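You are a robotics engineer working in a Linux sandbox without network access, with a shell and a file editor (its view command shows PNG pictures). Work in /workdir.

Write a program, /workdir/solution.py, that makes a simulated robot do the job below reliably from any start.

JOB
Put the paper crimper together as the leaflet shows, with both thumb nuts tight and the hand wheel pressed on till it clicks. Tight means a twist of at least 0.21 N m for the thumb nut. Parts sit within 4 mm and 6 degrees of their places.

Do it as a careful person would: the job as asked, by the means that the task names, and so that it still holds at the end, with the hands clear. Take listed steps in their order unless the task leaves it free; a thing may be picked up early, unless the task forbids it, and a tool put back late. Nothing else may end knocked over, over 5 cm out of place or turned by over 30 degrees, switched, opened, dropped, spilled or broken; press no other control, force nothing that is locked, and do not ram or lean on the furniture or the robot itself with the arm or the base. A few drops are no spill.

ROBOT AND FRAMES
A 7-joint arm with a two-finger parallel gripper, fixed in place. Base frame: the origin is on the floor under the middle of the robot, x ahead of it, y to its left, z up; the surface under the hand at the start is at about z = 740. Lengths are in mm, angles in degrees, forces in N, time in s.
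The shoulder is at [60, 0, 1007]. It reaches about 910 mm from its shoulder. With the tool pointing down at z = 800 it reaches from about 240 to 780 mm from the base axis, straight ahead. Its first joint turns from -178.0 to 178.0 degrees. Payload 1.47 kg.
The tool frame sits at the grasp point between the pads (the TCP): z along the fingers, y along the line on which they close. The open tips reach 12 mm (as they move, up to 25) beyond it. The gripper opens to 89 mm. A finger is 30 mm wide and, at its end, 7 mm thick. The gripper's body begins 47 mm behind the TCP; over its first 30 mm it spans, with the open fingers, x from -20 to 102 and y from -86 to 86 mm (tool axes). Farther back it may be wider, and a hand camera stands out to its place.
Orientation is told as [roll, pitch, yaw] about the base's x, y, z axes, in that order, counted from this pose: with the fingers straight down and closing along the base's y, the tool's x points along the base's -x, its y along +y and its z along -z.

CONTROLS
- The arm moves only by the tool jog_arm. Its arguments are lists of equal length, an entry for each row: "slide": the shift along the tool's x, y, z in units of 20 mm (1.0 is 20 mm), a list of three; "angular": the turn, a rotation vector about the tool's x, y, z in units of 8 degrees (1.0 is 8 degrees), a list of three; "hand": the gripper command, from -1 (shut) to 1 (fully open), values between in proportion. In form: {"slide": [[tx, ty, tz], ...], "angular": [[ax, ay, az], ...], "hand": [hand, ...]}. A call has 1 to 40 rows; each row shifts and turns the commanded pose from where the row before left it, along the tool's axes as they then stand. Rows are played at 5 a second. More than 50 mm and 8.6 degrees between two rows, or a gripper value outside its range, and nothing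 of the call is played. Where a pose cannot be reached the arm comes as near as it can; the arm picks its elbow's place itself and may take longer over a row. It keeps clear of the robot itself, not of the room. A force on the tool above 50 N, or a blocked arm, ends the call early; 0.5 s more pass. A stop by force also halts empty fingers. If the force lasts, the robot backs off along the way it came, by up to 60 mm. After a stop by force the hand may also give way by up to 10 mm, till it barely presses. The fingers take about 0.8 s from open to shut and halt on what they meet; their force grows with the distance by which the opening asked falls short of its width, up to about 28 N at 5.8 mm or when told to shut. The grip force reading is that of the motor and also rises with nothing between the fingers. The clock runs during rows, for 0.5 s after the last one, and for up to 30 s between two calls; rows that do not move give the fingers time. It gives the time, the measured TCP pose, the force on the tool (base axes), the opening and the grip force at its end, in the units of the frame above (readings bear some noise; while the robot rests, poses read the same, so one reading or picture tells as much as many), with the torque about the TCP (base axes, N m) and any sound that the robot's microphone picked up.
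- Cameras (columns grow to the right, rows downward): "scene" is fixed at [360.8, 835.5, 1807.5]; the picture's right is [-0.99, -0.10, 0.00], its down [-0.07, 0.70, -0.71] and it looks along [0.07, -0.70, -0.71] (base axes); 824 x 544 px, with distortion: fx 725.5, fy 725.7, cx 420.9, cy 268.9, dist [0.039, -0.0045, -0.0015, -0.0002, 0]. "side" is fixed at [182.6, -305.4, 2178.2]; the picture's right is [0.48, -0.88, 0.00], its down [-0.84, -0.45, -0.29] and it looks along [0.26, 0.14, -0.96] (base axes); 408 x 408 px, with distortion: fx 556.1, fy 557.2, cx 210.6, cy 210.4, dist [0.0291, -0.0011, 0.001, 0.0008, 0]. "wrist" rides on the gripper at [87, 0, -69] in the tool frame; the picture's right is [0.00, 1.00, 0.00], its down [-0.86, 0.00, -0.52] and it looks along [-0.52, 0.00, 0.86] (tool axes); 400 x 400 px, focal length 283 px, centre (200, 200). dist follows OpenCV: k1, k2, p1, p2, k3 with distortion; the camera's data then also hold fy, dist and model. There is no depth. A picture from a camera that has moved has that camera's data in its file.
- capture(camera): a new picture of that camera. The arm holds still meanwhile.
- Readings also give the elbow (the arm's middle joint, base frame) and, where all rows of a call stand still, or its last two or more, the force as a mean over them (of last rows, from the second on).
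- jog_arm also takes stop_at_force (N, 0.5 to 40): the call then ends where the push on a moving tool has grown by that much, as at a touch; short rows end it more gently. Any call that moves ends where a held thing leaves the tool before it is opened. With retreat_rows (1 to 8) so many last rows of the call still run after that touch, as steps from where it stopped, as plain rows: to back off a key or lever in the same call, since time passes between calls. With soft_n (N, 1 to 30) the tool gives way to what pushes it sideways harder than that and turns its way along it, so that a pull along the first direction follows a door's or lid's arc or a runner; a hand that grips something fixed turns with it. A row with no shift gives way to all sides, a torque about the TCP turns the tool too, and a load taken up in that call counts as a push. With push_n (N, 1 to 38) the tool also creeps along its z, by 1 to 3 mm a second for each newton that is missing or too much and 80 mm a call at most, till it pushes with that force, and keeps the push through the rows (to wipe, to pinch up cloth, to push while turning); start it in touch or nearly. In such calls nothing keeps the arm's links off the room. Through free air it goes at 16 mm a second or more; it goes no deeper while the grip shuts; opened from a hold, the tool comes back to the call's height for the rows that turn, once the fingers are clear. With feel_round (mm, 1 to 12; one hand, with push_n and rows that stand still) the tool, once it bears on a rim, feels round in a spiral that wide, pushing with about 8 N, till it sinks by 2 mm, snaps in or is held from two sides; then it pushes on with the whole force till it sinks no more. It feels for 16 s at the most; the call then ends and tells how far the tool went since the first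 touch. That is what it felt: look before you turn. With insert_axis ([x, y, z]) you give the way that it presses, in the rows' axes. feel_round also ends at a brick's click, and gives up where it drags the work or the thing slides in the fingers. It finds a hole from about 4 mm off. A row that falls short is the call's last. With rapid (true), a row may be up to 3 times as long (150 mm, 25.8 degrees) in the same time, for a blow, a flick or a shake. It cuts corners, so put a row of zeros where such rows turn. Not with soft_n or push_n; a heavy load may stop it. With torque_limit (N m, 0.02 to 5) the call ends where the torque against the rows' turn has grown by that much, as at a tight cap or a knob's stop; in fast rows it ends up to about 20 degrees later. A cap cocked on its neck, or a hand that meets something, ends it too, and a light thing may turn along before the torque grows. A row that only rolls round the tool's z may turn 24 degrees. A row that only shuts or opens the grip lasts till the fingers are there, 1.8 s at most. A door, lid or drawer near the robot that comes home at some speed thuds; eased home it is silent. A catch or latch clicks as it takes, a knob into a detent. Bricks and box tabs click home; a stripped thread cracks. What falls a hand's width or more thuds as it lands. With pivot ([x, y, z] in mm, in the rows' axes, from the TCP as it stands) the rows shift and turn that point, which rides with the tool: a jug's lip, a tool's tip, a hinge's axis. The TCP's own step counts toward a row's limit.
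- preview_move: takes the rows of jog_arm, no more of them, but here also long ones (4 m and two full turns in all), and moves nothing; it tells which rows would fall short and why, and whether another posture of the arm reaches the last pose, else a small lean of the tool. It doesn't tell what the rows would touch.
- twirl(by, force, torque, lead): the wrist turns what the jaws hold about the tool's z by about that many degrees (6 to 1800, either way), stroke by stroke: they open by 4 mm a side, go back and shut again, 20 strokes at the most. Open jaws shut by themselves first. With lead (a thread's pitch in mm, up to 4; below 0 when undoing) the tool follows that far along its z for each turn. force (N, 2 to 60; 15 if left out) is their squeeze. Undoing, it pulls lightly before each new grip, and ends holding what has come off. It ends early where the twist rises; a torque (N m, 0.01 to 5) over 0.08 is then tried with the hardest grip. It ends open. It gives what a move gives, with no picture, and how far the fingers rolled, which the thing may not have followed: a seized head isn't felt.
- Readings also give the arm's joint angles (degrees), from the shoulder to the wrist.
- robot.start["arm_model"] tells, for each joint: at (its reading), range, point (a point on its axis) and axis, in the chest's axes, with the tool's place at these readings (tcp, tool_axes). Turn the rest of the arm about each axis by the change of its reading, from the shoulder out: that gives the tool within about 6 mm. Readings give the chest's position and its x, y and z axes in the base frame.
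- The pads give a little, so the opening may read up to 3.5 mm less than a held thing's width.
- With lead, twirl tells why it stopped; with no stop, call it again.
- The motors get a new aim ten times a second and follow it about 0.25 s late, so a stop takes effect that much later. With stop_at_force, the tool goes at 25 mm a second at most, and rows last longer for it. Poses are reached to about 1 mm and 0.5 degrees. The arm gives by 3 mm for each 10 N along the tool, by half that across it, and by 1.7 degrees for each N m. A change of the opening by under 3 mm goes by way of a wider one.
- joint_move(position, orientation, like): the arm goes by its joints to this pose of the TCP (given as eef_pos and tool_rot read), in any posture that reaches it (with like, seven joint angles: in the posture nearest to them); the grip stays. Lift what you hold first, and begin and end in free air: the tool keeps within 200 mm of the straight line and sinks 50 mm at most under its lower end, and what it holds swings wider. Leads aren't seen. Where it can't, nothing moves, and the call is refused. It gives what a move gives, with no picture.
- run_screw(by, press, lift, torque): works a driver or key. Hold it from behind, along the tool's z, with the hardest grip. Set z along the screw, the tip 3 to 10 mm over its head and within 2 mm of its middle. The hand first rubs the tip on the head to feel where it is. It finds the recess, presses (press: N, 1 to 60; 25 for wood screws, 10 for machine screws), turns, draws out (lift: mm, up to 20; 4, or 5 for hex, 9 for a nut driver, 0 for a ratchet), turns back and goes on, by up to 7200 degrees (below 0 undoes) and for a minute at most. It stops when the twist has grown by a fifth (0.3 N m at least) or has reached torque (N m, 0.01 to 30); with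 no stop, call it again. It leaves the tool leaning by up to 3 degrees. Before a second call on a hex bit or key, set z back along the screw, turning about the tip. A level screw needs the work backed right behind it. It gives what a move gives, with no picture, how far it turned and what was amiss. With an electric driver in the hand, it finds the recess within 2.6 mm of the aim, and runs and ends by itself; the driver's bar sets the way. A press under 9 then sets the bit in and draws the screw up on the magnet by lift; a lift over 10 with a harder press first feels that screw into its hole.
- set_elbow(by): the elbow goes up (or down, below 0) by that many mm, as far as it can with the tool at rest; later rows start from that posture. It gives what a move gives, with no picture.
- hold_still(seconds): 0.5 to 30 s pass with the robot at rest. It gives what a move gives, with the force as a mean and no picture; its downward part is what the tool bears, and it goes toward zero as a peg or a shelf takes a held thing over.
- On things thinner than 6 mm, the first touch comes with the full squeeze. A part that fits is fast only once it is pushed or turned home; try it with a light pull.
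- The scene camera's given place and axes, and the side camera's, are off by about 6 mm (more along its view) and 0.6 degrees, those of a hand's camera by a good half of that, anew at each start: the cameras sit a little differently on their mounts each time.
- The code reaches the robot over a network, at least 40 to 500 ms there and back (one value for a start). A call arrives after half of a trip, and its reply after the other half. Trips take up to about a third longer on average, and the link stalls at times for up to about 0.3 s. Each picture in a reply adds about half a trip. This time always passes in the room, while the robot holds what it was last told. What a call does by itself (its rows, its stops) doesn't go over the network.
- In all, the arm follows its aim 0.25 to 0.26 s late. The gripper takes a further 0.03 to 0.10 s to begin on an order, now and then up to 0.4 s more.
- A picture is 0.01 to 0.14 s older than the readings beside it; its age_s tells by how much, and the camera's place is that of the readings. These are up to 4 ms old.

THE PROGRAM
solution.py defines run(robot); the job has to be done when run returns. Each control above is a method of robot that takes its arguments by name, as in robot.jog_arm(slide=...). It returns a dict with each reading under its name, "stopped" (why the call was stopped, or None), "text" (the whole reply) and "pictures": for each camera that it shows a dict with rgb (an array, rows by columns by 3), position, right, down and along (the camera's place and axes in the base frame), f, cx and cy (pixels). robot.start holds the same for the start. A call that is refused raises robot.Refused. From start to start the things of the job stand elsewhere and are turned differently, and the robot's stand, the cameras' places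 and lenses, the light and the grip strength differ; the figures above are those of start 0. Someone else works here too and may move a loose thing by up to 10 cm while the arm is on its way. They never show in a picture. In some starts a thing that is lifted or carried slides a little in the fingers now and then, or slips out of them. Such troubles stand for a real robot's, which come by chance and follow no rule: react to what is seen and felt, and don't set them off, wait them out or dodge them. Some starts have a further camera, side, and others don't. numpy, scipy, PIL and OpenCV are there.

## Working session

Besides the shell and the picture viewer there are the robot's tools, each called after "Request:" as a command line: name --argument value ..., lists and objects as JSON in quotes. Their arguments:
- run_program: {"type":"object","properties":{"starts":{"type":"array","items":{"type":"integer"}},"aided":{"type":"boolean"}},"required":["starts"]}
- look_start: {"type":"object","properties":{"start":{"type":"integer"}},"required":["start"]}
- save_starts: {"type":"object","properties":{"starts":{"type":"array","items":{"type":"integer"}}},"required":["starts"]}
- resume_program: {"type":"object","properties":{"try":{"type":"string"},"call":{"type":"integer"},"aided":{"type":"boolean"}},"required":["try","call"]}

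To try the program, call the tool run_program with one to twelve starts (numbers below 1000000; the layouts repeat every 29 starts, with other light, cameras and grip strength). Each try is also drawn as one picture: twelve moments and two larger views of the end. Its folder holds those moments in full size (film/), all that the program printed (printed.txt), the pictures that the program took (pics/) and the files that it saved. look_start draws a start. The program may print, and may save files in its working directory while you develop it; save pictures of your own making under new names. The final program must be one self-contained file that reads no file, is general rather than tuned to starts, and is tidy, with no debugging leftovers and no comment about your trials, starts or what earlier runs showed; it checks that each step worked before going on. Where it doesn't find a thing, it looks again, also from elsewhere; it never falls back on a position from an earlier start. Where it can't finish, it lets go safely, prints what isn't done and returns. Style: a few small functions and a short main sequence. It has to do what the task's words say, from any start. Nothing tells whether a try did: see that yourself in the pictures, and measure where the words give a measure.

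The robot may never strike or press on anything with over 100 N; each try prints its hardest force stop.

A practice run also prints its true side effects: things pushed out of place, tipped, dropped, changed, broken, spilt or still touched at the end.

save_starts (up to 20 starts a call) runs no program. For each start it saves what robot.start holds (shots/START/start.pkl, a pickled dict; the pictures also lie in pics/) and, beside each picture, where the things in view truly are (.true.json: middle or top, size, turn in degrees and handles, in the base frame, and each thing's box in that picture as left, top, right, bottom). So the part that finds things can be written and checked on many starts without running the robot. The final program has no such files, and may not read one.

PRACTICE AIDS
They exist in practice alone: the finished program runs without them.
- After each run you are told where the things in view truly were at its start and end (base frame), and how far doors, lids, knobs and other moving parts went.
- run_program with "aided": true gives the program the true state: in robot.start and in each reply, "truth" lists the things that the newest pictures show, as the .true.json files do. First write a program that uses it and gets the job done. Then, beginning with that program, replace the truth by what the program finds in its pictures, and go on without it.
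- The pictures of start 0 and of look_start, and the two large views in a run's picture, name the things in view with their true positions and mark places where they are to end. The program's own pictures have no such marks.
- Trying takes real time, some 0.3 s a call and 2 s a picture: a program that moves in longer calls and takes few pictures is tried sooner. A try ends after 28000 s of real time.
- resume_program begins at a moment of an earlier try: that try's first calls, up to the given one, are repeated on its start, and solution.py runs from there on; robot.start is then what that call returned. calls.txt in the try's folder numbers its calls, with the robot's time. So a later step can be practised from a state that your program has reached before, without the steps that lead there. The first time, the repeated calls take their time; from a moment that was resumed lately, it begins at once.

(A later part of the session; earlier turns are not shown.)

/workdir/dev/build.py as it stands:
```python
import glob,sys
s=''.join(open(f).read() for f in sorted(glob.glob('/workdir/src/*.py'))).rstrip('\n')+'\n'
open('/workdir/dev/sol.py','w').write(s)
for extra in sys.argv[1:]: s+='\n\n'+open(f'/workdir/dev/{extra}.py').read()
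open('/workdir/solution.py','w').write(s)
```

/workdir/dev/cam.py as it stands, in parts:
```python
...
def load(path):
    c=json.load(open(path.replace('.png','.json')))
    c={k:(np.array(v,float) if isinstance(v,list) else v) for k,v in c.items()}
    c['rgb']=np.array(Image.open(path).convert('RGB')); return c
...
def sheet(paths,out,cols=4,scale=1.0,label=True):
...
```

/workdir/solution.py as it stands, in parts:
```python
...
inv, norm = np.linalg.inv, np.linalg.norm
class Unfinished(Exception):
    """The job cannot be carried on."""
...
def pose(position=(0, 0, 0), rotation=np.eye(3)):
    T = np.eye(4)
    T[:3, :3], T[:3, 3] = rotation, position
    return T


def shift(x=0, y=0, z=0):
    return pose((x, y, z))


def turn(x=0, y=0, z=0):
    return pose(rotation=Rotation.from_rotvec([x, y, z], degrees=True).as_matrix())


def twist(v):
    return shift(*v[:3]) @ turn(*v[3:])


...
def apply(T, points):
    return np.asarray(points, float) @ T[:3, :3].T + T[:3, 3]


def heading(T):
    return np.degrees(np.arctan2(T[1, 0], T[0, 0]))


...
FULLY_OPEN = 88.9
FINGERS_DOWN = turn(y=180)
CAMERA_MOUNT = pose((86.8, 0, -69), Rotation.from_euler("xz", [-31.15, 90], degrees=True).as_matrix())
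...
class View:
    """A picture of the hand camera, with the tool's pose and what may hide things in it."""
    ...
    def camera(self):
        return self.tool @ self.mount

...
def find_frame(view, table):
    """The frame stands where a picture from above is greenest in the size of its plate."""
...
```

View /workdir/start0/pics/000_scene.png

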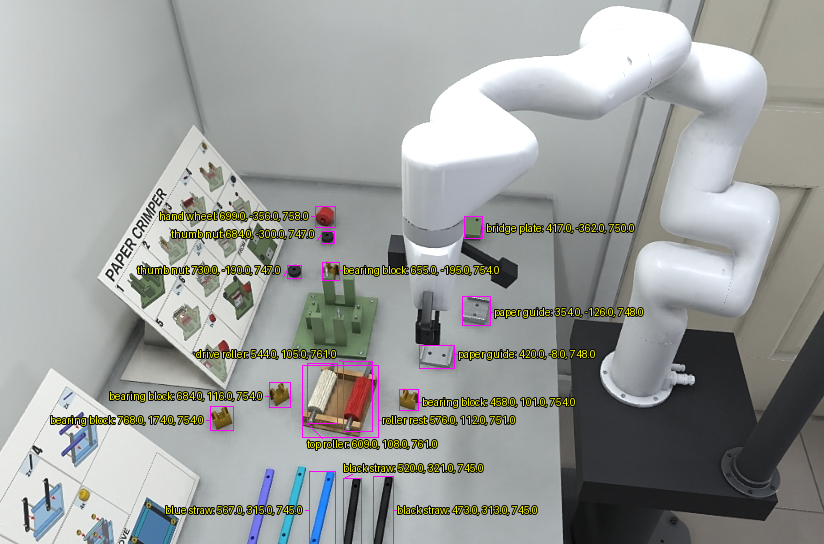

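```bash
cd /workdir; python - <<'E'
import pickle,numpy as np
np.set_printoptions(suppress=True,precision=2,linewidth=200)
s=pickle.load(open('shots/0/start.pkl','rb'))
for k,v in s.items():
    if k=='pictures': print(k,{c:list(p) for c,p in v.items()})
    else: print(k,repr(v)[:2500])
for i in range(29):
    s=pickle.load(open(f'shots/{i}/start.pkl','rb'))
    print(i,s['eef_pos'],s['tool_rot'],s['joint angles'],s['chest position'],list(s['pictures']))
E
cat dev/base0.py; head -40 runs/005_start0/calls.txt | cut -c1-250
```

```text
stopped None
text 'time: 0.0\neef_pos: [416.8, 170.7, 1065.5]\ntool_rot: [0.0, 0.0, 0.0]\nforce: [-0.1, 0.3, -0.7]\nwrist_torque: [0.0, 0.02, 0.01]\ngripper_width: 88.9\ngrip_force: 0.0\njoint angles: [78.0, -23.6, -42.8, 116.9, -16.0, 81.3, -139.8]\nelbow: [78.4, -87.0, 1292.4]\nchest position: [-0.0, 0.0, 1007.1]\nchest axes: [[1.0, 0.0, 0.0], [0.0, 1.0, 0.0], [0.0, 0.0, 1.0]]'
time 0.0
eef_pos [416.8, 170.7, 1065.5]
tool_rot [0.0, 0.0, 0.0]
force [-0.1, 0.3, -0.7]
wrist_torque [0.0, 0.02, 0.01]
gripper_width 88.9
grip_force 0.0
joint angles [78.0, -23.6, -42.8, 116.9, -16.0, 81.3, -139.8]
elbow [78.4, -87.0, 1292.4]
chest position [-0.0, 0.0, 1007.1]
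chest axes [[1.0, 0.0, 0.0], [0.0, 1.0, 0.0], [0.0, 0.0, 1.0]]
pictures {'scene': ['position', 'right', 'down', 'along', 'f', 'cx', 'cy', 'fy', 'dist', 'model', 'age_s', 'rgb'], 'wrist': ['position', 'right', 'down', 'along', 'f', 'cx', 'cy', 'age_s', 'rgb'], 'side': ['position', 'right', 'down', 'along', 'f', 'cx', 'cy', 'fy', 'dist', 'model', 'age_s', 'rgb']}
arm_model {'at': [77.99, -23.65, -42.77, 116.89, -16.0, 81.28, -139.79], 'range': [[-175.0, 175.0], [-116.0, 118.0], [-175.0, 175.0], [-3.0, 181.0], [-175.0, 175.0], [-95.0, 178.0], [-175.0, 175.0]], 'point': [[60.0, 0.0, 0.0], [60.0, 0.0, 0.0], [35.5, -115.0, 268.4], [77.8, -87.8, 283.9], [358.7, 121.7, 305.5], [358.7, 121.7, 305.5], [416.8, 170.7, 208.5]], 'axis': [[0.0, 0.0, 1.0], [-0.9781, 0.208, 0.0], [-0.0835, -0.3923, 0.916], [-0.5886, 0.7611, 0.2724], [0.7549, 0.6381, -0.1517], [-0.6455, 0.7637, 0.0], [0.0, 0.0, -1.0]], 'slides': [False, False, False, False, False, False, False], 'tcp': [416.8, 170.7, 58.7], 'tool_axes': [[-1.0, 0.0001, 0.0], [0.0001, 1.0, 0.0], [0.0, 0.0, -1.0]]}
0 [416.8, 170.7, 1065.5] [0.0, 0.0, 0.0] [78.0, -23.6, -42.8, 116.9, -16.0, 81.3, -139.8] [-0.0, 0.0, 1007.1] ['scene', 'wrist', 'side']
1 [384.2, 42.4, 1053.6] [0.0, 0.0, 0.0] [73.0, -48.2, -43.9, 128.2, -31.1, 90.6, -140.0] [-0.0, 0.1, 1006.9] ['scene', 'wrist', 'side']
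2 [419.0, -196.7, 1063.5] [0.0, 0.0, 0.0] [-42.1, -13.9, 11.8, 115.3, 2.9, 78.3, 148.7] [0.1, -0.3, 1007.1] ['scene', 'wrist', 'side']
3 [235.6, -334.9, 1072.8] [0.0, 0.0, 0.0] [-61.6, -19.5, -0.6, 119.2, -0.2, 80.4, 117.8] [0.1, -0.1, 1007.1] ['scene', 'wrist', 'side']
4 [451.3, -200.0, 1112.7] [0.0, 0.0, 0.0] [-41.3, -7.2, 13.0, 100.6, 1.6, 86.4, 151.5] [-0.1, 0.1, 1006.8] ['scene', 'wrist', 'side']
5 [363.1, 146.7, 1124.1] [0.0, 0.0, 0.0] [70.0, -32.1, -30.4, 115.5, -15.6, 92.8, -137.2] [0.0, -0.1, 1006.9] ['scene', 'wrist', 'side']
6 [418.0, -131.6, 1070.1] [0.0, -0.1, 0.0] [-99.1, -44.0, 54.2, 116.7, 34.4, 92.3, 127.3] [-0.2, 0.1, 1006.9] ['scene', 'wrist', 'side']
7 [413.8, -76.5, 1026.8] [0.0, 0.0, 0.0] [70.3, -56.0, -55.0, 125.5, -42.9, 93.5, -151.6] [-0.0, -0.1, 1007.0] ['scene', 'wrist', 'side']
8 [443.9, 252.1, 1090.6] [0.0, 0.0, 0.0] [33.1, -3.6, 0.1, 100.7, 0.0, 82.9, -146.7] [0.1, -0.1, 1006.8] ['scene', 'wrist', 'side']
9 [224.4, -283.7, 1073.4] [0.0, 0.0, 0.0] [-59.9, -29.3, 0.0, 126.8, 0.0, 82.5, 120.1] [0.1, -0.0, 1007.3] ['scene', 'wrist', 'side']
10 [380.6, 55.3, 1085.9] [0.0, 0.0, 0.0] [68.3, -42.6, -38.6, 123.5, -25.0, 92.0, -143.1] [-0.2, -0.0, 1007.1] ['scene', 'wrist', 'side']
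11 [387.1, 279.1, 1128.5] [0.0, 0.0, 0.0] [41.1, -8.2, -0.6, 99.3, -0.1, 88.9, -139.5] [-0.1, -0.1, 1007.2] ['scene', 'wrist', 'side']
12 [477.3, -186.6, 1112.8] [0.0, 0.0, 0.0] [-24.7, -3.5, 0.6, 96.9, 0.0, 86.6, 155.9] [0.2, -0.1, 1006.9] ['scene', 'wrist', 'side']
13 [447.9, -290.7, 1030.3] [0.0, -0.1, 0.0] [-34.1, 1.1, -2.7, 105.2, 0.1, 73.6, 143.1] [-0.0, 0.0, 1007.0] ['scene', 'wrist', 'side']
14 [339.2, -195.7, 1037.0] [0.0, 0.0, 0.0] [-53.4, -28.0, 14.7, 130.9, 7.1, 76.4, 138.0] [-0.0, 0.1, 1007.0] ['scene', 'wrist', 'side']
15 [376.7, 232.8, 1064.8] [0.0, 0.0, 0.0] [47.7, -17.0, -9.7, 118.0, -2.9, 78.8, -141.1] [0.1, -0.1, 1007.0] ['scene', 'wrist', 'side']
16 [418.9, -196.9, 1071.9] [0.0, 0.0, 0.0] [-43.7, -13.9, 13.0, 113.9, 3.2, 79.7, 148.4] [-0.1, 0.1, 1007.0] ['scene', 'wrist', 'side']
17 [375.8, 110.2, 1127.5] [0.0, 0.0, 0.0] [68.3, -34.0, -32.9, 114.9, -17.7, 94.4, -141.3] [0.1, 0.0, 1007.0] ['scene', 'wrist', 'side']
18 [401.8, -132.5, 1092.8] [0.0, -0.1, 0.0] [-95.7, -42.5, 49.5, 115.5, 31.1, 94.5, 127.9] [-0.2, -0.2, 1007.0] ['scene', 'wrist', 'side']
19 [384.4, -95.2, 1115.8] [0.0, 0.0, 0.0] [-93.8, -49.2, 45.0, 114.7, 33.3, 102.3, 127.3] [0.0, -0.0, 1006.9] ['scene', 'wrist', 'side']
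20 [326.2, -313.1, 1107.1] [0.0, 0.0, 0.0] [-49.1, -12.6, -0.4, 107.3, -0.1, 85.4, 130.5] [0.1, 0.0, 1006.8] ['scene', 'wrist', 'side']
21 [382.2, 260.9, 1067.0] [0.0, 0.0, 0.0] [42.6, -12.6, -3.1, 113.7, -0.7, 78.8, -140.4] [0.2, -0.1, 1006.9] ['scene', 'wrist', 'side']
22 [461.4, -42.7, 1068.9] [0.0, 0.0, 0.0] [78.6, -43.2, -59.1, 112.9, -36.0, 92.3, -153.7] [0.2, -0.1, 1007.1] ['scene', 'wrist', 'side']
23 [398.7, 99.1, 1128.3] [0.0, 0.0, 0.0] [86.6, -40.0, -44.7, 111.1, -27.2, 98.6, -135.1] [0.0, -0.0, 1007.2] ['scene', 'wrist', 'side']
24 [388.6, -45.9, 1093.7] [0.0, 0.0, -0.1] [-77.3, -47.0, 43.3, 120.4, 30.3, 96.6, 139.3] [-0.0, -0.1, 1007.1] ['scene', 'wrist', 'side']
25 [331.4, -208.7, 1086.0] [0.0, 0.0, 0.0] [-51.1, -26.8, 10.3, 122.4, 4.7, 84.0, 137.6] [0.1, 0.1, 1006.9] ['scene', 'wrist', 'side']
26 [398.8, -164.7, 1073.9] [0.0, 0.0, 0.0] [-38.1, -20.2, 10.0, 119.2, 3.5, 80.7, 150.8] [0.0, 0.0, 1007.0] ['scene', 'wrist', 'side']
27 [402.0, -158.6, 1044.7] [0.0, 0.0, 0.0] [-37.8, -20.3, 10.9, 124.1, 3.9, 75.9, 151.5] [-0.0, -0.1, 1007.0] ['scene', 'wrist', 'side']
28 [457.3, -192.3, 1093.9] [0.0, 0.0, 0.0] [-44.0, -7.4, 16.8, 103.9, 2.1, 83.2, 152.3] [0.0, -0.1, 1007.2] ['scene', 'wrist', 'side']
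import numpy as np, cv2, json, time
from scipy.spatial.transform import Rotation as Rot
np.set_printoptions(suppress=True,precision=2,linewidth=200)
R0=np.diag([-1.,1.,-1.])
def rpy(r,p,y): return Rot.from_euler('xyz',[r,p,y],degrees=True).as_matrix()@R0
def pose(s): return np.array(s['eef_pos'],float), rpy(*s['tool_rot'])
class Arm:
    def __init__(s,robot):
        s.r=robot; s.s=robot.start; s.hand=1.0
    def rows(s,p1,R1,step=40,astep=8):
        p,R=pose(s.s); p1=np.array(p1,float)
        w=Rot.from_matrix(R.T@R1).as_rotvec()
        n=int(max(1,np.ceil(np.linalg.norm(p1-p)/step),np.ceil(np.degrees(np.linalg.norm(w))/astep)))
        sl=[];an=[]
        for i in range(n):
            Ri=R@Rot.from_rotvec(w*i/n).as_matrix()
            sl.append((Ri.T@(p1-p)/n/20).tolist()); an.append((np.degrees(w)/n/8).tolist())
        return sl,an
    def move(s,p1,R1,hand=None,step=40,**kw):
        if hand is not None: s.hand=hand
        sl,an=s.rows(p1,R1,step)
        for k in range(0,len(sl),40):
            s.s=s.r.jog_arm(slide=sl[k:k+40],angular=an[k:k+40],hand=[s.hand]*len(sl[k:k+40]),**kw)
        p,R=pose(s.s)
        print('move',np.array(p1),'err',p-p1,np.degrees(Rot.from_matrix(R@R1.T).as_rotvec()),'t',s.s['time'],'F',s.s['force'],s.s['stopped'],s.s['joint angles'],list(s.s.get('pictures',{})))
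        return s.s
    def look(s,target,d,R):
        target=np.array(target,float)
        al=R@np.array([-0.5175,0,0.8556]); cam=target-d*al
        s.move(cam-R@np.array([87,0,-69.]),R)
        return s.r.capture(camera='wrist')
1 3.5 s joint_move
2 4.4 s jog_arm
3 5.4 s jog_arm
4 6.3 s jog_arm
5 7.2 s jog_arm
6 8.2 s jog_arm
7 9.1 s jog_arm
8 10.0 s jog_arm
9 10.9 s jog_arm
10 11.9 s jog_arm
11 12.8 s jog_arm
12 13.8 s jog_arm
13 14.7 s jog_arm
14 15.6 s jog_arm
15 16.6 s jog_arm
16 17.5 s jog_arm
17 18.4 s jog_arm
18 19.4 s jog_arm
19 20.3 s jog_arm
20 21.2 s jog_arm
21 22.2 s jog_arm
22 23.1 s jog_arm
23 24.0 s jog_arm
24 24.9 s jog_arm
25 25.9 s jog_arm
26 26.9 s jog_arm
27 27.8 s jog_arm
28 28.7 s jog_arm
29 29.8 s jog_arm
30 30.8 s jog_arm
31 31.7 s jog_arm
32 33.0 s jog_arm
33 34.7 s hold_still
34 35.6 s jog_arm
35 36.5 s jog_arm
36 37.5 s jog_arm
37 38.4 s jog_arm
38 39.6 s jog_arm
39 39.8 s capture
40 41.0 s jog_arm
```

```bash
cd /workdir/dev; python - <<'E'
import cam
cam.sheet([f'../runs/005_start0/pics/{n:03d}_wrist.png' for n in (113,118,123,65,175,179)],'../v/a.png',3,1.2)
E
```

```text
(no output)
```

View /workdir/v/a.png

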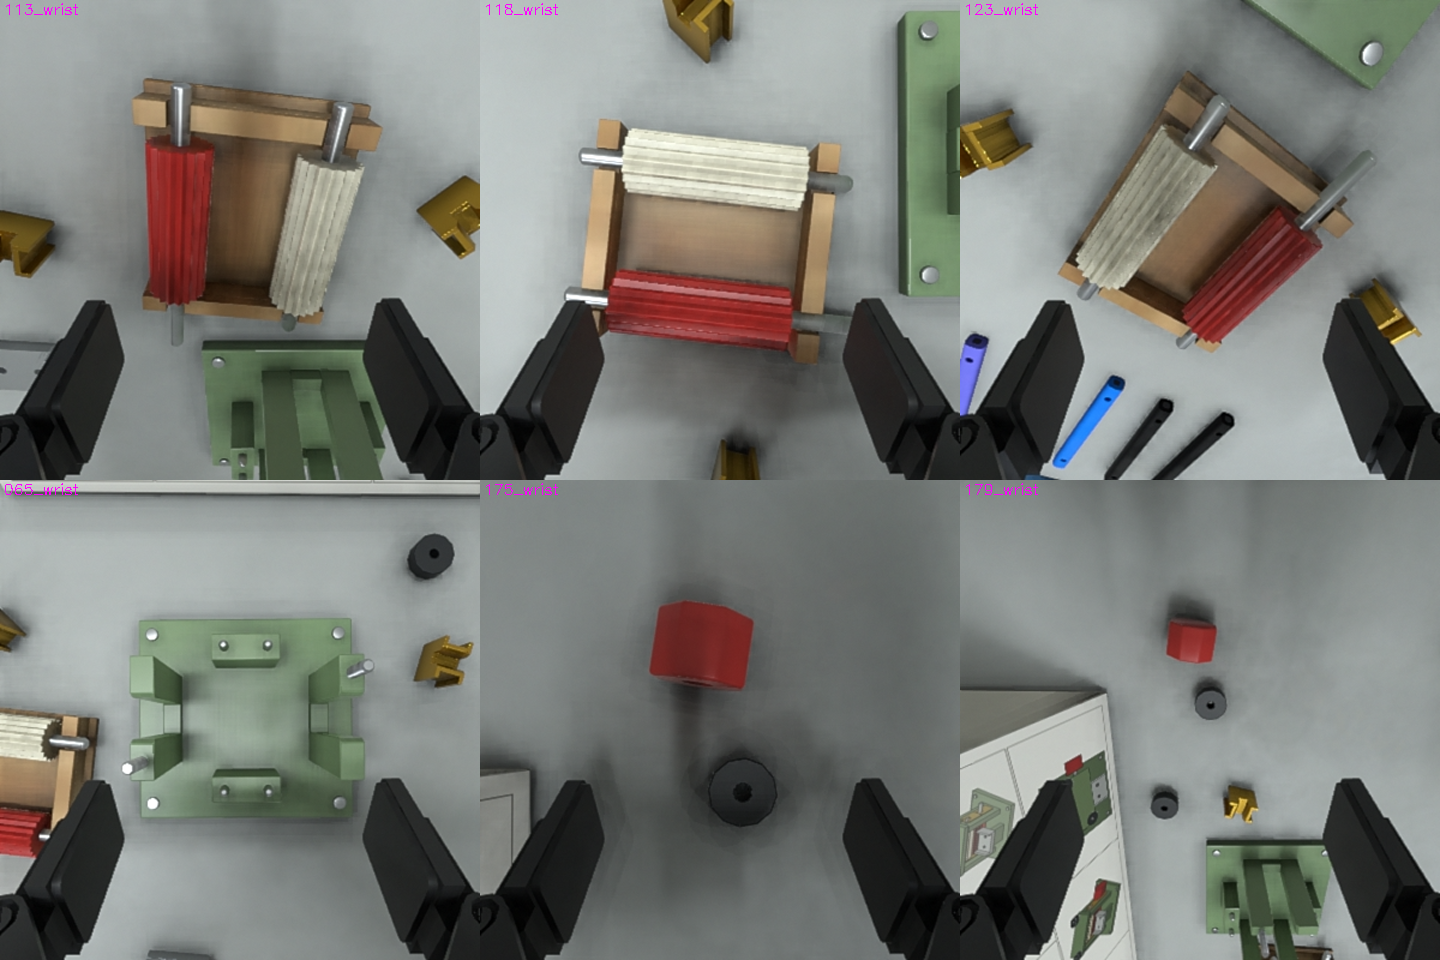

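```bash
cd /workdir; cat > src/40_arm.py <<'E'
# ---------------------------------------------------------------- the arm

def camera_pose(picture):
    axes = np.transpose([picture["right"], picture["down"], picture["along"]])
    return pose(picture["position"], Rotation.from_matrix(axes).as_matrix())


class Arm:
    """The arm's joints, its plain moves, its fingers and its camera."""

    def __init__(self, robot):
        self.robot, self.reading = robot, robot.start
        model, chest = robot.start["arm_model"], robot.start["chest position"]
        self.zero, self.ranges = np.array(model["at"]), np.transpose(model["range"]).astype(float)
        self.pivots, self.axes = np.add(model["point"], chest), np.array(model["axis"])
        self.home = pose(np.add(model["tcp"], chest), np.transpose(model["tool_axes"]))
        self.ranges[0, 3] = 32      # the elbow stays a little bent
        self.aim, self.hand, self.mount = self.tool, 1., CAMERA_MOUNT
        self.camera_offset = (camera_pose(robot.start["pictures"]["wrist"]) - self.tool @ CAMERA_MOUNT)[:3, 3]

    @property
    def tool(self):
        tilt = Rotation.from_euler("xyz", self.reading["tool_rot"], degrees=True).as_matrix()
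        return pose(self.reading["eef_pos"], tilt) @ FINGERS_DOWN

    @property
    def opening(self):
        return self.reading["gripper_width"]

    @property
    def force(self):
        return np.array(self.reading["force"])

    def chain(self, joints):
        """The tool's pose and the joints' pivots and axes at these joint angles."""
        turns = Rotation.from_rotvec(self.axes * (joints - self.zero)[:, None], degrees=True).as_matrix()
        T, pivots, axes = np.eye(4), [], []
        for R, pivot, axis in zip(turns, self.pivots, self.axes):
            pivots.append(apply(T, pivot))
            axes.append(T[:3, :3] @ axis)
            T = T @ pose(pivot - R @ pivot, R)
        return T @ self.home, np.array(pivots), np.array(axes)

    def posture(self, T):
        """The joint angles that put the tool at T with the elbow up, or None."""
        bearing = heading(np.c_[T[:2, 3] - self.pivots[0, :2]])
        joints = np.array([bearing, 15, 0, 100, 0, 70, bearing - heading(T)])
        for _ in range(25):
            at, pivots, axes = self.chain(joints)
            error = np.r_[T[:3, 3] - at[:3, 3], 200 * Rotation.from_matrix(T[:3, :3] @ at[:3, :3].T).as_rotvec()]
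            if norm(error) < .2:
                joints[6] = (joints[6] + 180) % 360 - 180
                return joints if np.all((joints > self.ranges[0] + 3) & (joints < self.ranges[1] - 3)) else None
            rates = np.c_[np.cross(axes, at[:3, 3] - pivots), 200 * axes].T * [1, 1, 0, 1, 1, 1, 1]
            step = np.degrees(rates.T @ np.linalg.solve(rates @ rates.T + 25 * np.eye(6), error))
            joints += step * min(1, 25 / np.abs(step).max())
        return None

    def move(self, T):
        """Goes by the joints to T: exact, but blind to touches."""
        joints = self.posture(T)
        if joints is None:
            raise Unfinished("a place is out of the arm's reach")
        angles = Rotation.from_matrix((T @ FINGERS_DOWN)[:3, :3]).as_euler("xyz", degrees=True)
        self.reading = self.robot.joint_move(position=T[:3, 3].tolist(), orientation=angles.tolist(),
                                             like=joints.tolist())
        self.aim = self.tool if self.reading["stopped"] else T

    def jog(self, rows, **options):
        """Plays rows of shift (mm) and turn (degrees) along the tool's axes; tells if it was stopped."""
        rows = np.array(rows, float)
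        self.reading = self.robot.jog_arm(slide=(rows[:, :3] / 20).tolist(), angular=(rows[:, 3:] / 8).tolist(),
                                          hand=[self.hand] * len(rows), **options)
        for row in rows:
            self.aim = self.aim @ twist(row)
        if self.reading["stopped"] or "push_n" in options:
            self.aim = self.tool
        return bool(self.reading["stopped"])

    def slide(self, position, touch=None, stride=4):
        """Takes the tool straight to a position; tells if a touch (N) stopped it on the way."""
        way = apply(inv(self.aim), position)
        count = int(np.clip(np.ceil(norm(way) / stride), 1, 40))
        return self.jog([[*way / count, 0, 0, 0]] * count, **({"stop_at_force": touch} if touch else {}))

    def open(self, width):
        self.hand = float(np.clip(2 * width / FULLY_OPEN - 1, -1, 1))
        self.jog(np.zeros((1, 6)))

    def look(self, screens=()):
        picture = self.robot.capture(camera="wrist")["pictures"]["wrist"]
        tool = pose(-self.camera_offset) @ camera_pose(picture) @ inv(CAMERA_MOUNT)
        return View(picture, tool, self.mount, self.opening, screens)


E
cat > dev/survey0.py <<'E'
import pickle, time
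def looking_down(x, y, z):
    return pose((x, y, z), np.array([[0, -1, 0], [-1, 0, 0], [0, 0, -1.]])) @ inv(CAMERA_MOUNT)
def run(robot):
    arm = Arm(robot); out = []
    def shot(T):
        arm.move(T); v = arm.look()
        out.append(dict(rgb=v.rgb, tool=v.tool, f=v.focal, cx=v.centre[0], cy=v.centre[1], opening=v.opening, read=arm.tool, aim=T, joints=arm.reading['joint angles'], like=arm.posture(T), stopped=arm.reading['stopped']))
        return v
    v = shot(looking_down(605, 0, 1170))
    F = find_frame(v, 740)
    for dy in (240, 60, -120, -290):
        shot(looking_down(605, F[1, 3] + dy, 1170))
    for h in (-90, 0, 90):
        shot(F @ turn(z=h) @ shift(10, 0, 165) @ turn(x=180))
    pickle.dump(out, open('views.pkl', 'wb'))
E
python dev/build.py survey0; python - <<'E'
import sys; sys.path.insert(0,'/workdir/dev')
import pickle,time
exec(open('/workdir/solution.py').read())
np.set_printoptions(suppress=True,precision=2,linewidth=200)
class R: start=pickle.load(open('/workdir/shots/0/start.pkl','rb'))
a=Arm(R); print(a.camera_offset)
t=time.time()
for T in (looking_down(605,0,1170),looking_down(605,400,1170),shift(620,-60,740)@turn(z=90)@shift(10,0,165)@turn(x=180),shift(900,0,760)@turn(x=180)): print(a.posture(T),heading(T))
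print(time.time()-t)
E
```

```text
[1.  0.  0.1]
[  0.   -16.21   0.   129.65  -0.01  35.41   0.  ] -1.3386505677043359e-14
[ 44.47  15.7    0.    90.21 -26.66  53.88  56.52] -1.3386505677043359e-14
[ -5.1   20.76   0.   100.35  -0.    58.89 -95.1 ] 89.99999999999999
None 0.0
0.02027583122253418
```

Request:
run_program --starts '[0,1,2,3,4,5,6,7,8,9,21,22]'

```text
start 0: the program ran to its end; ended at 27 s after 16 calls; force stops 0; side effects: none; picture: runs/007_start0/film.png
truly, at the start (base frame, mm): bearing block middle [684.0, 116.0, 754.0], turned 135.0 degrees; bearing block middle [655.0, -195.0, 754.0], turned 73.0 degrees; bearing block middle [768.0, 174.0, 754.0], turned 125.0 degrees; bearing block middle [458.0, 101.0, 754.0], turned 76.0 degrees; drive roller middle [544.0, 105.0, 761.0], turned 173.0 degrees; top roller middle [609.0, 108.0, 761.0], turned 173.0 degrees; paper guide middle [354.0, -126.0, 748.0], turned -98.0 degrees; paper guide middle [420.0, -8.0, 748.0], turned -5.0 degrees; bridge plate middle [417.0, -362.0, 750.0], turned -2.0 degrees; thumb nut middle [684.0, -300.0, 747.0], turned -6.0 degrees; thumb nut middle [730.0, -190.0, 747.0], turned 57.0 degrees; hand wheel middle [699.0, -356.0, 758.0], turned 81.0 degrees; black straw middle [473.0, 313.0, 745.0], turned -91.0 degrees; roller rest middle [576.0, 112.0, 751.0], turned -97.0 degrees; black straw middle [520.0, 321.0, 745.0], turned -88.0 degrees; blue straw middle [567.0, 315.0, 745.0], turned -91.0 degrees
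truly, at the end (base frame, mm): bearing block middle [684.0, 116.0, 754.0], turned 135.0 degrees; bearing block middle [655.0, -195.0, 754.0], turned 73.0 degrees; bearing block middle [768.0, 174.0, 754.0], turned 125.0 degrees; bearing block middle [458.0, 101.0, 754.0], turned 76.0 degrees; drive roller middle [544.0, 105.0, 761.0], turned 173.0 degrees; top roller middle [609.0, 108.0, 761.0], turned 173.0 degrees; paper guide middle [354.0, -126.0, 748.0], turned -98.0 degrees; paper guide middle [420.0, -8.0, 748.0], turned -5.0 degrees; bridge plate middle [417.0, -362.0, 750.0], turned -2.0 degrees; thumb nut middle [684.0, -300.0, 747.0], turned -6.0 degrees; thumb nut middle [730.0, -190.0, 747.0], turned 57.0 degrees; hand wheel middle [699.0, -356.0, 758.0], turned 81.0 degrees; roller rest middle [576.0, 112.0, 751.0], turned -97.0 degrees; leaflet middle [875.0, -100.0, 873.0], turned -91.0 degrees; teal straw middle [614.0, 311.0, 745.0], turned -90.0 degrees; blue straw middle [567.0, 315.0, 745.0], turned -91.0 degrees

start 1: the program ran to its end; ended at 26 s after 16 calls; force stops 0; side effects: none; picture: runs/007_start1/film.png
truly, at the start (base frame, mm): bearing block middle [420.0, -201.0, 754.0], turned -27.0 degrees; bearing block middle [689.0, 95.0, 754.0], turned -153.0 degrees; bearing block middle [373.0, 28.0, 754.0], turned -107.0 degrees; bearing block middle [737.0, -11.0, 754.0], turned 163.0 degrees; drive roller middle [491.0, 100.0, 761.0], turned -178.0 degrees; top roller middle [554.0, 112.0, 761.0], turned -178.0 degrees; paper guide middle [324.0, -222.0, 748.0], turned -94.0 degrees; paper guide middle [461.0, -23.0, 748.0], turned 32.0 degrees; bridge plate middle [598.0, -229.0, 750.0], turned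 131.0 degrees; thumb nut middle [697.0, -198.0, 747.0], turned -98.0 degrees; thumb nut middle [717.0, -357.0, 747.0], turned -156.0 degrees; hand wheel middle [799.0, -330.0, 758.0], turned 66.0 degrees; roller rest middle [522.0, 111.0, 751.0], turned -88.0 degrees; black straw middle [473.0, 313.0, 745.0], turned -91.0 degrees; black straw middle [520.0, 321.0, 745.0], turned -88.0 degrees; blue straw middle [567.0, 315.0, 745.0], turned -91.0 degrees
truly, at the end (base frame, mm): bearing block middle [420.0, -201.0, 754.0], turned -27.0 degrees; bearing block middle [689.0, 95.0, 754.0], turned -153.0 degrees; bearing block middle [373.0, 28.0, 754.0], turned -107.0 degrees; bearing block middle [737.0, -11.0, 754.0], turned 163.0 degrees; drive roller middle [491.0, 100.0, 761.0], turned -178.0 degrees; top roller middle [554.0, 112.0, 761.0], turned -178.0 degrees; paper guide middle [324.0, -222.0, 748.0], turned -94.0 degrees; paper guide middle [461.0, -23.0, 748.0], turned 32.0 degrees; bridge plate middle [598.0, -229.0, 750.0], turned 131.0 degrees; thumb nut middle [697.0, -198.0, 747.0], turned -98.0 degrees; thumb nut middle [717.0, -357.0, 747.0], turned -156.0 degrees; hand wheel middle [799.0, -330.0, 758.0], turned 66.0 degrees; roller rest middle [522.0, 111.0, 751.0], turned -88.0 degrees; leaflet middle [877.0, -30.0, 873.0], turned -90.0 degrees; teal straw middle [614.0, 311.0, 745.0], turned -90.0 degrees; blue straw middle [567.0, 315.0, 745.0], turned -91.0 degrees

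start 2: the program ran to its end; ended at 24 s after 16 calls; force stops 0; side effects: none; picture: runs/007_start2/film.png
truly, at the start (base frame, mm): bearing block middle [682.0, 144.0, 754.0], turned -101.0 degrees; bearing block middle [564.0, -215.0, 754.0], turned 117.0 degrees; bearing block middle [625.0, 197.0, 754.0], turned -84.0 degrees; bearing block middle [712.0, 73.0, 754.0], turned -177.0 degrees; drive roller middle [504.0, 141.0, 761.0], turned 176.0 degrees; top roller middle [568.0, 147.0, 761.0], turned 176.0 degrees; paper guide middle [689.0, -429.0, 748.0], turned 82.0 degrees; paper guide middle [475.0, -299.0, 748.0], turned -48.0 degrees; bridge plate middle [419.0, -88.0, 750.0], turned -90.0 degrees; thumb nut middle [725.0, -30.0, 747.0], turned -18.0 degrees; thumb nut middle [698.0, -256.0, 747.0], turned -101.0 degrees; hand wheel middle [679.0, -196.0, 758.0], turned 58.0 degrees
truly, at the end (base frame, mm): bearing block middle [682.0, 144.0, 754.0], turned -101.0 degrees; bearing block middle [564.0, -215.0, 754.0], turned 117.0 degrees; bearing block middle [625.0, 197.0, 754.0], turned -84.0 degrees; bearing block middle [712.0, 73.0, 754.0], turned -177.0 degrees; drive roller middle [504.0, 141.0, 761.0], turned 176.0 degrees; top roller middle [568.0, 147.0, 761.0], turned 176.0 degrees; paper guide middle [689.0, -429.0, 748.0], turned 82.0 degrees; paper guide middle [475.0, -299.0, 748.0], turned -48.0 degrees; bridge plate middle [419.0, -88.0, 750.0], turned -90.0 degrees; thumb nut middle [725.0, -30.0, 747.0], turned -18.0 degrees; thumb nut middle [698.0, -256.0, 747.0], turned -101.0 degrees; hand wheel middle [679.0, -196.0, 758.0], turned 58.0 degrees; leaflet middle [882.0, -60.0, 873.0],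 turned -90.0 degrees; roller rest middle [536.0, 149.0, 751.0], turned -94.0 degrees; teal straw middle [614.0, 311.0, 745.0], turned -90.0 degrees; blue straw middle [567.0, 315.0, 745.0], turned -91.0 degrees

start 3: the program ran to its end; ended at 21 s after 16 calls; force stops 0; side effects: none; picture: runs/007_start3/film.png
truly, at the start (base frame, mm): bearing block middle [496.0, 74.0, 754.0], turned 129.0 degrees; bearing block middle [700.0, -42.0, 754.0], turned 101.0 degrees; bearing block middle [733.0, -115.0, 754.0], turned 9.0 degrees; bearing block middle [731.0, 143.0, 754.0], turned -51.0 degrees; drive roller middle [553.0, 35.0, 761.0], turned -180.0 degrees; top roller middle [617.0, 45.0, 761.0], turned -180.0 degrees; paper guide middle [646.0, -378.0, 748.0], turned -92.0 degrees; paper guide middle [468.0, -478.0, 748.0], turned 97.0 degrees; bridge plate middle [468.0, -139.0, 750.0], turned -5.0 degrees; thumb nut middle [682.0, -279.0, 747.0], turned -13.0 degrees; thumb nut middle [640.0, -57.0, 747.0], turned -139.0 degrees; hand wheel middle [581.0, -304.0, 758.0], turned 70.0 degrees
truly, at the end (base frame, mm): bearing block middle [496.0, 74.0, 754.0], turned 129.0 degrees; bearing block middle [700.0, -42.0, 754.0], turned 101.0 degrees; bearing block middle [733.0, -115.0, 754.0], turned 9.0 degrees; bearing block middle [731.0, 143.0, 754.0], turned -51.0 degrees; drive roller middle [553.0, 35.0, 761.0], turned -180.0 degrees; top roller middle [617.0, 45.0, 761.0], turned -180.0 degrees; paper guide middle [646.0, -378.0, 748.0], turned -92.0 degrees; paper guide middle [468.0, -478.0, 748.0], turned 97.0 degrees; bridge plate middle [468.0, -139.0, 750.0], turned -5.0 degrees; thumb nut middle [682.0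, -279.0, 747.0], turned -13.0 degrees; thumb nut middle [640.0, -57.0, 747.0], turned -139.0 degrees; hand wheel middle [581.0, -304.0, 758.0], turned 70.0 degrees; roller rest middle [584.0, 45.0, 751.0], turned -90.0 degrees; leaflet middle [878.0, -177.0, 873.0], turned -89.0 degrees; teal straw middle [614.0, 211.0, 745.0], turned -90.0 degrees; blue straw middle [567.0, 215.0, 745.0], turned -91.0 degrees

start 4: the program ran to its end; ended at 22 s after 16 calls; force stops 0; side effects: none; picture: runs/007_start4/film.png
truly, at the start (base frame, mm): bearing block middle [745.0, 21.0, 754.0], turned -9.0 degrees; bearing block middle [377.0, 132.0, 754.0], turned -37.0 degrees; bearing block middle [664.0, 215.0, 754.0], turned 107.0 degrees; bearing block middle [442.0, 100.0, 754.0], turned 89.0 degrees; drive roller middle [525.0, 113.0, 761.0], turned 177.0 degrees; top roller middle [589.0, 120.0, 761.0], turned 177.0 degrees; paper guide middle [722.0, -402.0, 748.0], turned 35.0 degrees; paper guide middle [728.0, -182.0, 748.0], turned -161.0 degrees; bridge plate middle [513.0, -123.0, 750.0], turned 147.0 degrees; thumb nut middle [726.0, 84.0, 747.0], turned 128.0 degrees; thumb nut middle [403.0, -153.0, 747.0], turned 16.0 degrees; hand wheel middle [613.0, -225.0, 758.0], turned 70.0 degrees
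truly, at the end (base frame, mm): bearing block middle [745.0, 21.0, 754.0], turned -9.0 degrees; bearing block middle [377.0, 132.0, 754.0], turned -37.0 degrees; bearing block middle [664.0, 215.0, 754.0], turned 107.0 degrees; bearing block middle [442.0, 100.0, 754.0], turned 89.0 degrees; drive roller middle [525.0, 113.0, 761.0], turned 177.0 degrees; top roller middle [589.0, 120.0, 761.0], turned 177.0 degrees; paper guide middle [722.0, -402.0, 748.0], turned 35.0 degrees; paper guide middle [728.0, -182.0, 748.0], turned -161.0 degrees; bridge plate middle [513.0, -123.0, 750.0], turned 147.0 degrees; thumb nut middle [726.0, 84.0, 747.0], turned 128.0 degrees; thumb nut middle [403.0, -153.0, 747.0], turned 16.0 degrees; hand wheel middle [613.0, -225.0, 758.0], turned 70.0 degrees; roller rest middle [557.0, 122.0, 751.0], turned -93.0 degrees; leaflet middle [882.0, -60.0, 873.0], turned -90.0 degrees; teal straw middle [614.0, 311.0, 745.0], turned -90.0 degrees; blue straw middle [567.0, 315.0, 745.0], turned -91.0 degrees

start 5: the program ran to its end; ended at 27 s after 16 calls; force stops 0; side effects: none; picture: runs/007_start5/film.png
truly, at the start (base frame, mm): bearing block middle [368.0, -69.0, 754.0], turned 18.0 degrees; bearing block middle [718.0, -188.0, 754.0], turned -96.0 degrees; bearing block middle [464.0, -74.0, 754.0], turned 46.0 degrees; bearing block middle [692.0, 28.0, 754.0], turned 41.0 degrees; drive roller middle [539.0, 96.0, 761.0], turned 178.0 degrees; top roller middle [603.0, 103.0, 761.0], turned 178.0 degrees; paper guide middle [574.0, -391.0, 748.0], turned 88.0 degrees; paper guide middle [785.0, -327.0, 748.0], turned 85.0 degrees; bridge plate middle [463.0, -301.0, 750.0], turned -67.0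 degrees; thumb nut middle [737.0, -117.0, 747.0], turned 39.0 degrees; thumb nut middle [659.0, -230.0, 747.0], turned 67.0 degrees; hand wheel middle [746.0, -244.0, 758.0], turned 52.0 degrees; black straw middle [473.0, 263.0, 745.0], turned -91.0 degrees; black straw middle [520.0, 271.0, 745.0], turned -88.0 degrees; roller rest middle [570.0, 104.0, 751.0], turned -92.0 degrees; blue straw middle [567.0, 265.0, 745.0], turned -91.0 degrees
truly, at the end (base frame, mm): bearing block middle [368.0, -69.0, 754.0], turned 18.0 degrees; bearing block middle [718.0, -188.0, 754.0], turned -96.0 degrees; bearing block middle [464.0, -74.0, 754.0], turned 46.0 degrees; bearing block middle [692.0, 28.0, 754.0], turned 41.0 degrees; drive roller middle [539.0, 96.0, 761.0], turned 178.0 degrees; top roller middle [603.0, 103.0, 761.0], turned 178.0 degrees; paper guide middle [574.0, -391.0, 748.0], turned 88.0 degrees; paper guide middle [785.0, -327.0, 748.0], turned 85.0 degrees; bridge plate middle [463.0, -301.0, 750.0], turned -67.0 degrees; thumb nut middle [737.0, -117.0, 747.0], turned 39.0 degrees; thumb nut middle [659.0, -230.0, 747.0], turned 67.0 degrees; hand wheel middle [746.0, -244.0, 758.0], turned 52.0 degrees; roller rest middle [570.0, 104.0, 751.0], turned -92.0 degrees; leaflet middle [883.0, -70.0, 873.0], turned -90.0 degrees; teal straw middle [614.0, 261.0, 745.0], turned -90.0 degrees; blue straw middle [567.0, 265.0, 745.0], turned -91.0 degrees

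start 6: the program ran to its end; ended at 25 s after 16 calls; force stops 0; side effects: none; picture: runs/007_start6/film.png
truly, at the start (base frame, mm): bearing block middle [739.0, -71.0, 754.0], turned 10.0 degrees; bearing block middle [477.0, -11.0, 754.0], turned 1.0 degrees; bearing block middle [600.0, -36.0, 754.0], turned 144.0 degrees; bearing block middle [671.0, 0.0, 754.0], turned -67.0 degrees; drive roller middle [529.0, 57.0, 761.0], turned 179.0 degrees; top roller middle [593.0, 65.0, 761.0], turned 179.0 degrees; paper guide middle [716.0, -260.0, 748.0], turned -21.0 degrees; paper guide middle [633.0, -359.0, 748.0], turned 173.0 degrees; bridge plate middle [424.0, -224.0, 750.0], turned 125.0 degrees; thumb nut middle [506.0, -386.0, 747.0], turned -148.0 degrees; thumb nut middle [422.0, -396.0, 747.0], turned -99.0 degrees; hand wheel middle [754.0, -420.0, 758.0], turned 100.0 degrees; roller rest middle [560.0, 66.0, 751.0], turned -91.0 degrees
truly, at the end (base frame, mm): bearing block middle [739.0, -71.0, 754.0], turned 10.0 degrees; bearing block middle [477.0, -11.0, 754.0], turned 1.0 degrees; bearing block middle [600.0, -36.0, 754.0], turned 144.0 degrees; bearing block middle [671.0, 0.0, 754.0], turned -67.0 degrees; drive roller middle [529.0, 57.0, 761.0], turned 179.0 degrees; top roller middle [593.0, 65.0, 761.0], turned 179.0 degrees; paper guide middle [716.0, -260.0, 748.0], turned -21.0 degrees; paper guide middle [633.0, -359.0, 748.0], turned 173.0 degrees; bridge plate middle [424.0, -224.0, 750.0], turned 125.0 degrees; thumb nut middle [506.0, -386.0, 747.0], turned -148.0 degrees; thumb nut middle [422.0, -396.0, 747.0], turned -99.0 degrees; hand wheel middle [754.0, -420.0, 758.0], turned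 100.0 degrees; leaflet middle [874.0, -154.0, 873.0], turned -89.0 degrees; roller rest middle [560.0, 66.0, 751.0], turned -91.0 degrees; teal straw middle [614.0, 211.0, 745.0], turned -90.0 degrees; blue straw middle [567.0, 215.0, 745.0], turned -91.0 degrees

start 7: the program ran to its end; ended at 20 s after 16 calls; force stops 0; side effects: none; picture: runs/007_start7/film.png
truly, at the start (base frame, mm): bearing block middle [724.0, -22.0, 754.0], turned 57.0 degrees; bearing block middle [465.0, -93.0, 754.0], turned 94.0 degrees; bearing block middle [646.0, -33.0, 754.0], turned 81.0 degrees; bearing block middle [733.0, 79.0, 754.0], turned -84.0 degrees; drive roller middle [492.0, 37.0, 761.0], turned -174.0 degrees; top roller middle [554.0, 54.0, 761.0], turned -174.0 degrees; paper guide middle [613.0, -320.0, 748.0], turned 39.0 degrees; paper guide middle [437.0, -349.0, 748.0], turned -30.0 degrees; bridge plate middle [409.0, -239.0, 750.0], turned -144.0 degrees; thumb nut middle [721.0, -212.0, 747.0], turned 121.0 degrees; thumb nut middle [621.0, -519.0, 747.0], turned 3.0 degrees; hand wheel middle [610.0, -443.0, 758.0], turned 89.0 degrees; roller rest middle [522.0, 50.0, 751.0], turned -84.0 degrees; black straw middle [473.0, 213.0, 745.0], turned -91.0 degrees; black straw middle [520.0, 221.0, 745.0], turned -88.0 degrees; blue straw middle [567.0, 215.0, 745.0], turned -91.0 degrees
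truly, at the end (base frame, mm): bearing block middle [724.0, -22.0, 754.0], turned 57.0 degrees; bearing block middle [465.0, -93.0, 754.0], turned 94.0 degrees; bearing block middle [646.0, -33.0, 754.0], turned 81.0 degrees; bearing block middle [733.0, 79.0, 754.0], turned -84.0 degrees; drive roller middle [492.0, 37.0, 761.0], turned -174.0 degrees; top roller middle [554.0, 54.0, 761.0], turned -174.0 degrees; paper guide middle [613.0, -320.0, 748.0], turned 39.0 degrees; paper guide middle [437.0, -349.0, 748.0], turned -30.0 degrees; bridge plate middle [409.0, -239.0, 750.0], turned -144.0 degrees; thumb nut middle [721.0, -212.0, 747.0], turned 121.0 degrees; thumb nut middle [621.0, -519.0, 747.0], turned 3.0 degrees; hand wheel middle [610.0, -443.0, 758.0], turned 89.0 degrees; leaflet middle [882.0, -160.0, 873.0], turned -90.0 degrees; roller rest middle [522.0, 50.0, 751.0], turned -84.0 degrees; teal straw middle [614.0, 211.0, 745.0], turned -90.0 degrees; blue straw middle [567.0, 215.0, 745.0], turned -91.0 degrees

start 8: the program ran to its end; ended at 28 s after 16 calls; force stops 0; side effects: none; picture: runs/007_start8/film.png
truly, at the start (base frame, mm): bearing block middle [426.0, -159.0, 754.0], turned 164.0 degrees; bearing block middle [673.0, -304.0, 754.0], turned 77.0 degrees; bearing block middle [752.0, 132.0, 754.0], turned -110.0 degrees; bearing block middle [677.0, 92.0, 754.0], turned -153.0 degrees; drive roller middle [473.0, 14.0, 761.0], turned 173.0 degrees; top roller middle [538.0, 16.0, 761.0], turned 173.0 degrees; paper guide middle [564.0, -385.0, 748.0], turned 102.0 degrees; paper guide middle [632.0, -503.0, 748.0], turned -146.0 degrees; bridge plate middle [431.0, -430.0, 750.0], turned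 -75.0 degrees; thumb nut middle [616.0, -26.0, 747.0], turned -35.0 degrees; thumb nut middle [473.0, -327.0, 747.0], turned -41.0 degrees; hand wheel middle [790.0, -415.0, 758.0], turned 96.0 degrees; black straw middle [473.0, 213.0, 745.0], turned -91.0 degrees; wooden bead middle [470.0, 318.0, 747.0], turned 0.0 degrees; black straw middle [520.0, 221.0, 745.0], turned -88.0 degrees; wooden bead middle [470.0, 366.0, 747.0], turned 0.0 degrees
truly, at the end (base frame, mm): bearing block middle [426.0, -159.0, 754.0], turned 164.0 degrees; bearing block middle [673.0, -304.0, 754.0], turned 77.0 degrees; bearing block middle [752.0, 132.0, 754.0], turned -110.0 degrees; bearing block middle [677.0, 92.0, 754.0], turned -153.0 degrees; drive roller middle [473.0, 14.0, 761.0], turned 173.0 degrees; top roller middle [538.0, 16.0, 761.0], turned 173.0 degrees; paper guide middle [564.0, -385.0, 748.0], turned 102.0 degrees; paper guide middle [632.0, -503.0, 748.0], turned -146.0 degrees; bridge plate middle [431.0, -430.0, 750.0], turned -75.0 degrees; thumb nut middle [616.0, -26.0, 747.0], turned -35.0 degrees; thumb nut middle [473.0, -327.0, 747.0], turned -41.0 degrees; hand wheel middle [790.0, -415.0, 758.0], turned 96.0 degrees; leaflet middle [853.0, -128.0, 873.0], turned -91.0 degrees; roller rest middle [505.0, 20.0, 751.0], turned -97.0 degrees; teal straw middle [614.0, 211.0, 745.0], turned -90.0 degrees; blue straw middle [567.0, 215.0, 745.0], turned -91.0 degrees

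start 9: the program ran to its end; ended at 24 s after 16 calls; force stops 0; side effects: none; picture: runs/007_start9/film.png
truly, at the start (base frame, mm): bearing block middle [643.0, -211.0, 754.0], turned -130.0 degrees; bearing block middle [433.0, -67.0, 754.0], turned 179.0 degrees; bearing block middle [437.0, 219.0, 754.0], turned 176.0 degrees; bearing block middle [546.0, 43.0, 754.0], turned -176.0 degrees; drive roller middle [632.0, 104.0, 761.0], turned -178.0 degrees; top roller middle [695.0, 116.0, 761.0], turned -178.0 degrees; paper guide middle [629.0, -283.0, 748.0], turned -57.0 degrees; paper guide middle [824.0, -353.0, 748.0], turned -153.0 degrees; bridge plate middle [542.0, -240.0, 750.0], turned -92.0 degrees; thumb nut middle [432.0, -201.0, 747.0], turned 121.0 degrees; thumb nut middle [721.0, -141.0, 747.0], turned -71.0 degrees; hand wheel middle [709.0, -281.0, 758.0], turned 105.0 degrees
truly, at the end (base frame, mm): bearing block middle [643.0, -211.0, 754.0], turned -130.0 degrees; bearing block middle [433.0, -67.0, 754.0], turned 179.0 degrees; bearing block middle [437.0, 219.0, 754.0], turned 176.0 degrees; bearing block middle [546.0, 43.0, 754.0], turned -176.0 degrees; drive roller middle [632.0, 104.0, 761.0], turned -178.0 degrees; top roller middle [695.0, 116.0, 761.0], turned -178.0 degrees; paper guide middle [629.0, -283.0, 748.0], turned -57.0 degrees; paper guide middle [824.0, -353.0, 748.0], turned -153.0 degrees; bridge plate middle [542.0, -240.0, 750.0], turned -92.0 degrees; thumb nut middle [432.0, -201.0, 747.0], turned 121.0 degrees; thumb nut middle [721.0, -141.0, 747.0], turned -71.0 degrees; hand wheel middle [709.0, -281.0, 758.0], turned 105.0 degrees; roller rest middle [663.0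, 115.0, 751.0], turned -88.0 degrees; leaflet middle [875.0, -25.0, 873.0], turned -88.0 degrees; teal straw middle [614.0, 311.0, 745.0], turned -90.0 degrees; blue straw middle [567.0, 315.0, 745.0], turned -91.0 degrees

start 21: the program ran to its end; ended at 21 s after 16 calls; force stops 0; side effects: none; picture: runs/007_start21/film.png
truly, at the start (base frame, mm): bearing block middle [778.0, 69.0, 754.0], turned -155.0 degrees; bearing block middle [619.0, 59.0, 754.0], turned -102.0 degrees; bearing block middle [619.0, -47.0, 754.0], turned 34.0 degrees; bearing block middle [675.0, 70.0, 754.0], turned -125.0 degrees; drive roller middle [483.0, -20.0, 761.0], turned -148.0 degrees; top roller middle [532.0, 22.0, 761.0], turned -148.0 degrees; paper guide middle [422.0, -148.0, 748.0], turned 109.0 degrees; paper guide middle [634.0, -345.0, 748.0], turned 58.0 degrees; bridge plate middle [494.0, -372.0, 750.0], turned -147.0 degrees; thumb nut middle [499.0, -248.0, 747.0], turned 16.0 degrees; thumb nut middle [752.0, -506.0, 747.0], turned -103.0 degrees; hand wheel middle [719.0, -428.0, 758.0], turned 99.0 degrees; wooden bead middle [470.0, 318.0, 747.0], turned 0.0 degrees; black straw middle [473.0, 213.0, 745.0], turned -91.0 degrees; wooden bead middle [470.0, 366.0, 747.0], turned 0.0 degrees; black straw middle [520.0, 221.0, 745.0], turned -88.0 degrees
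truly, at the end (base frame, mm): bearing block middle [778.0, 69.0, 754.0], turned -155.0 degrees; bearing block middle [619.0, 59.0, 754.0], turned -102.0 degrees; bearing block middle [619.0, -47.0, 754.0], turned 34.0 degrees; bearing block middle [675.0, 70.0, 754.0], turned -125.0 degrees; drive roller middle [483.0, -20.0, 761.0], turned -148.0 degrees; top roller middle [532.0, 22.0, 761.0], turned -148.0 degrees; paper guide middle [422.0, -148.0, 748.0], turned 109.0 degrees; paper guide middle [634.0, -345.0, 748.0], turned 58.0 degrees; bridge plate middle [494.0, -372.0, 750.0], turned -147.0 degrees; thumb nut middle [499.0, -248.0, 747.0], turned 16.0 degrees; thumb nut middle [752.0, -506.0, 747.0], turned -103.0 degrees; hand wheel middle [719.0, -428.0, 758.0], turned 99.0 degrees; leaflet middle [858.0, -182.0, 873.0], turned -89.0 degrees; roller rest middle [504.0, 5.0, 751.0], turned -58.0 degrees; teal straw middle [614.0, 211.0, 745.0], turned -90.0 degrees; blue straw middle [567.0, 215.0, 745.0], turned -91.0 degrees

start 22: the program ran to its end; ended at 22 s after 16 calls; force stops 0; side effects: none; picture: runs/007_start22/film.png
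truly, at the start (base frame, mm): bearing block middle [519.0, -110.0, 754.0], turned -63.0 degrees; bearing block middle [576.0, -102.0, 754.0], turned 41.0 degrees; bearing block middle [584.0, -210.0, 754.0], turned 123.0 degrees; bearing block middle [419.0, -41.0, 754.0], turned 151.0 degrees; drive roller middle [610.0, 58.0, 761.0], turned 166.0 degrees; top roller middle [674.0, 52.0, 761.0], turned 166.0 degrees; paper guide middle [605.0, -327.0, 748.0], turned -44.0 degrees; paper guide middle [772.0, -476.0, 748.0], turned -57.0 degrees; bridge plate middle [653.0, -428.0, 750.0], turned -166.0 degrees; thumb nut middle [680.0, -268.0, 747.0], turned -58.0 degrees; thumb nut middle [498.0, -239.0, 747.0], turned -103.0 degrees; hand wheel middle [884.0, -291.0, 758.0], turned 128.0 degrees; roller rest middle [642.0, 60.0, 751.0], turned -104.0 degrees; black straw middle [523.0, 263.0, 745.0], turned -91.0 degrees
truly, at the end (base frame, mm): bearing block middle [519.0, -110.0, 754.0], turned -63.0 degrees; bearing block middle [576.0, -102.0, 754.0], turned 41.0 degrees; bearing block middle [584.0, -210.0, 754.0], turned 123.0 degrees; bearing block middle [419.0, -41.0, 754.0], turned 151.0 degrees; drive roller middle [610.0, 58.0, 761.0], turned 166.0 degrees; top roller middle [674.0, 52.0, 761.0], turned 166.0 degrees; paper guide middle [605.0, -327.0, 748.0], turned -44.0 degrees; paper guide middle [772.0, -476.0, 748.0], turned -57.0 degrees; bridge plate middle [653.0, -428.0, 750.0], turned -166.0 degrees; thumb nut middle [680.0, -268.0, 747.0], turned -58.0 degrees; thumb nut middle [498.0, -239.0, 747.0], turned -103.0 degrees; hand wheel middle [884.0, -291.0, 758.0], turned 128.0 degrees; leaflet middle [877.0, -20.0, 873.0], turned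 -77.0 degrees; roller rest middle [642.0, 60.0, 751.0], turned -104.0 degrees; teal straw middle [664.0, 261.0, 745.0], turned -90.0 degrees; blue straw middle [617.0, 265.0, 745.0], turned -91.0 degrees
```

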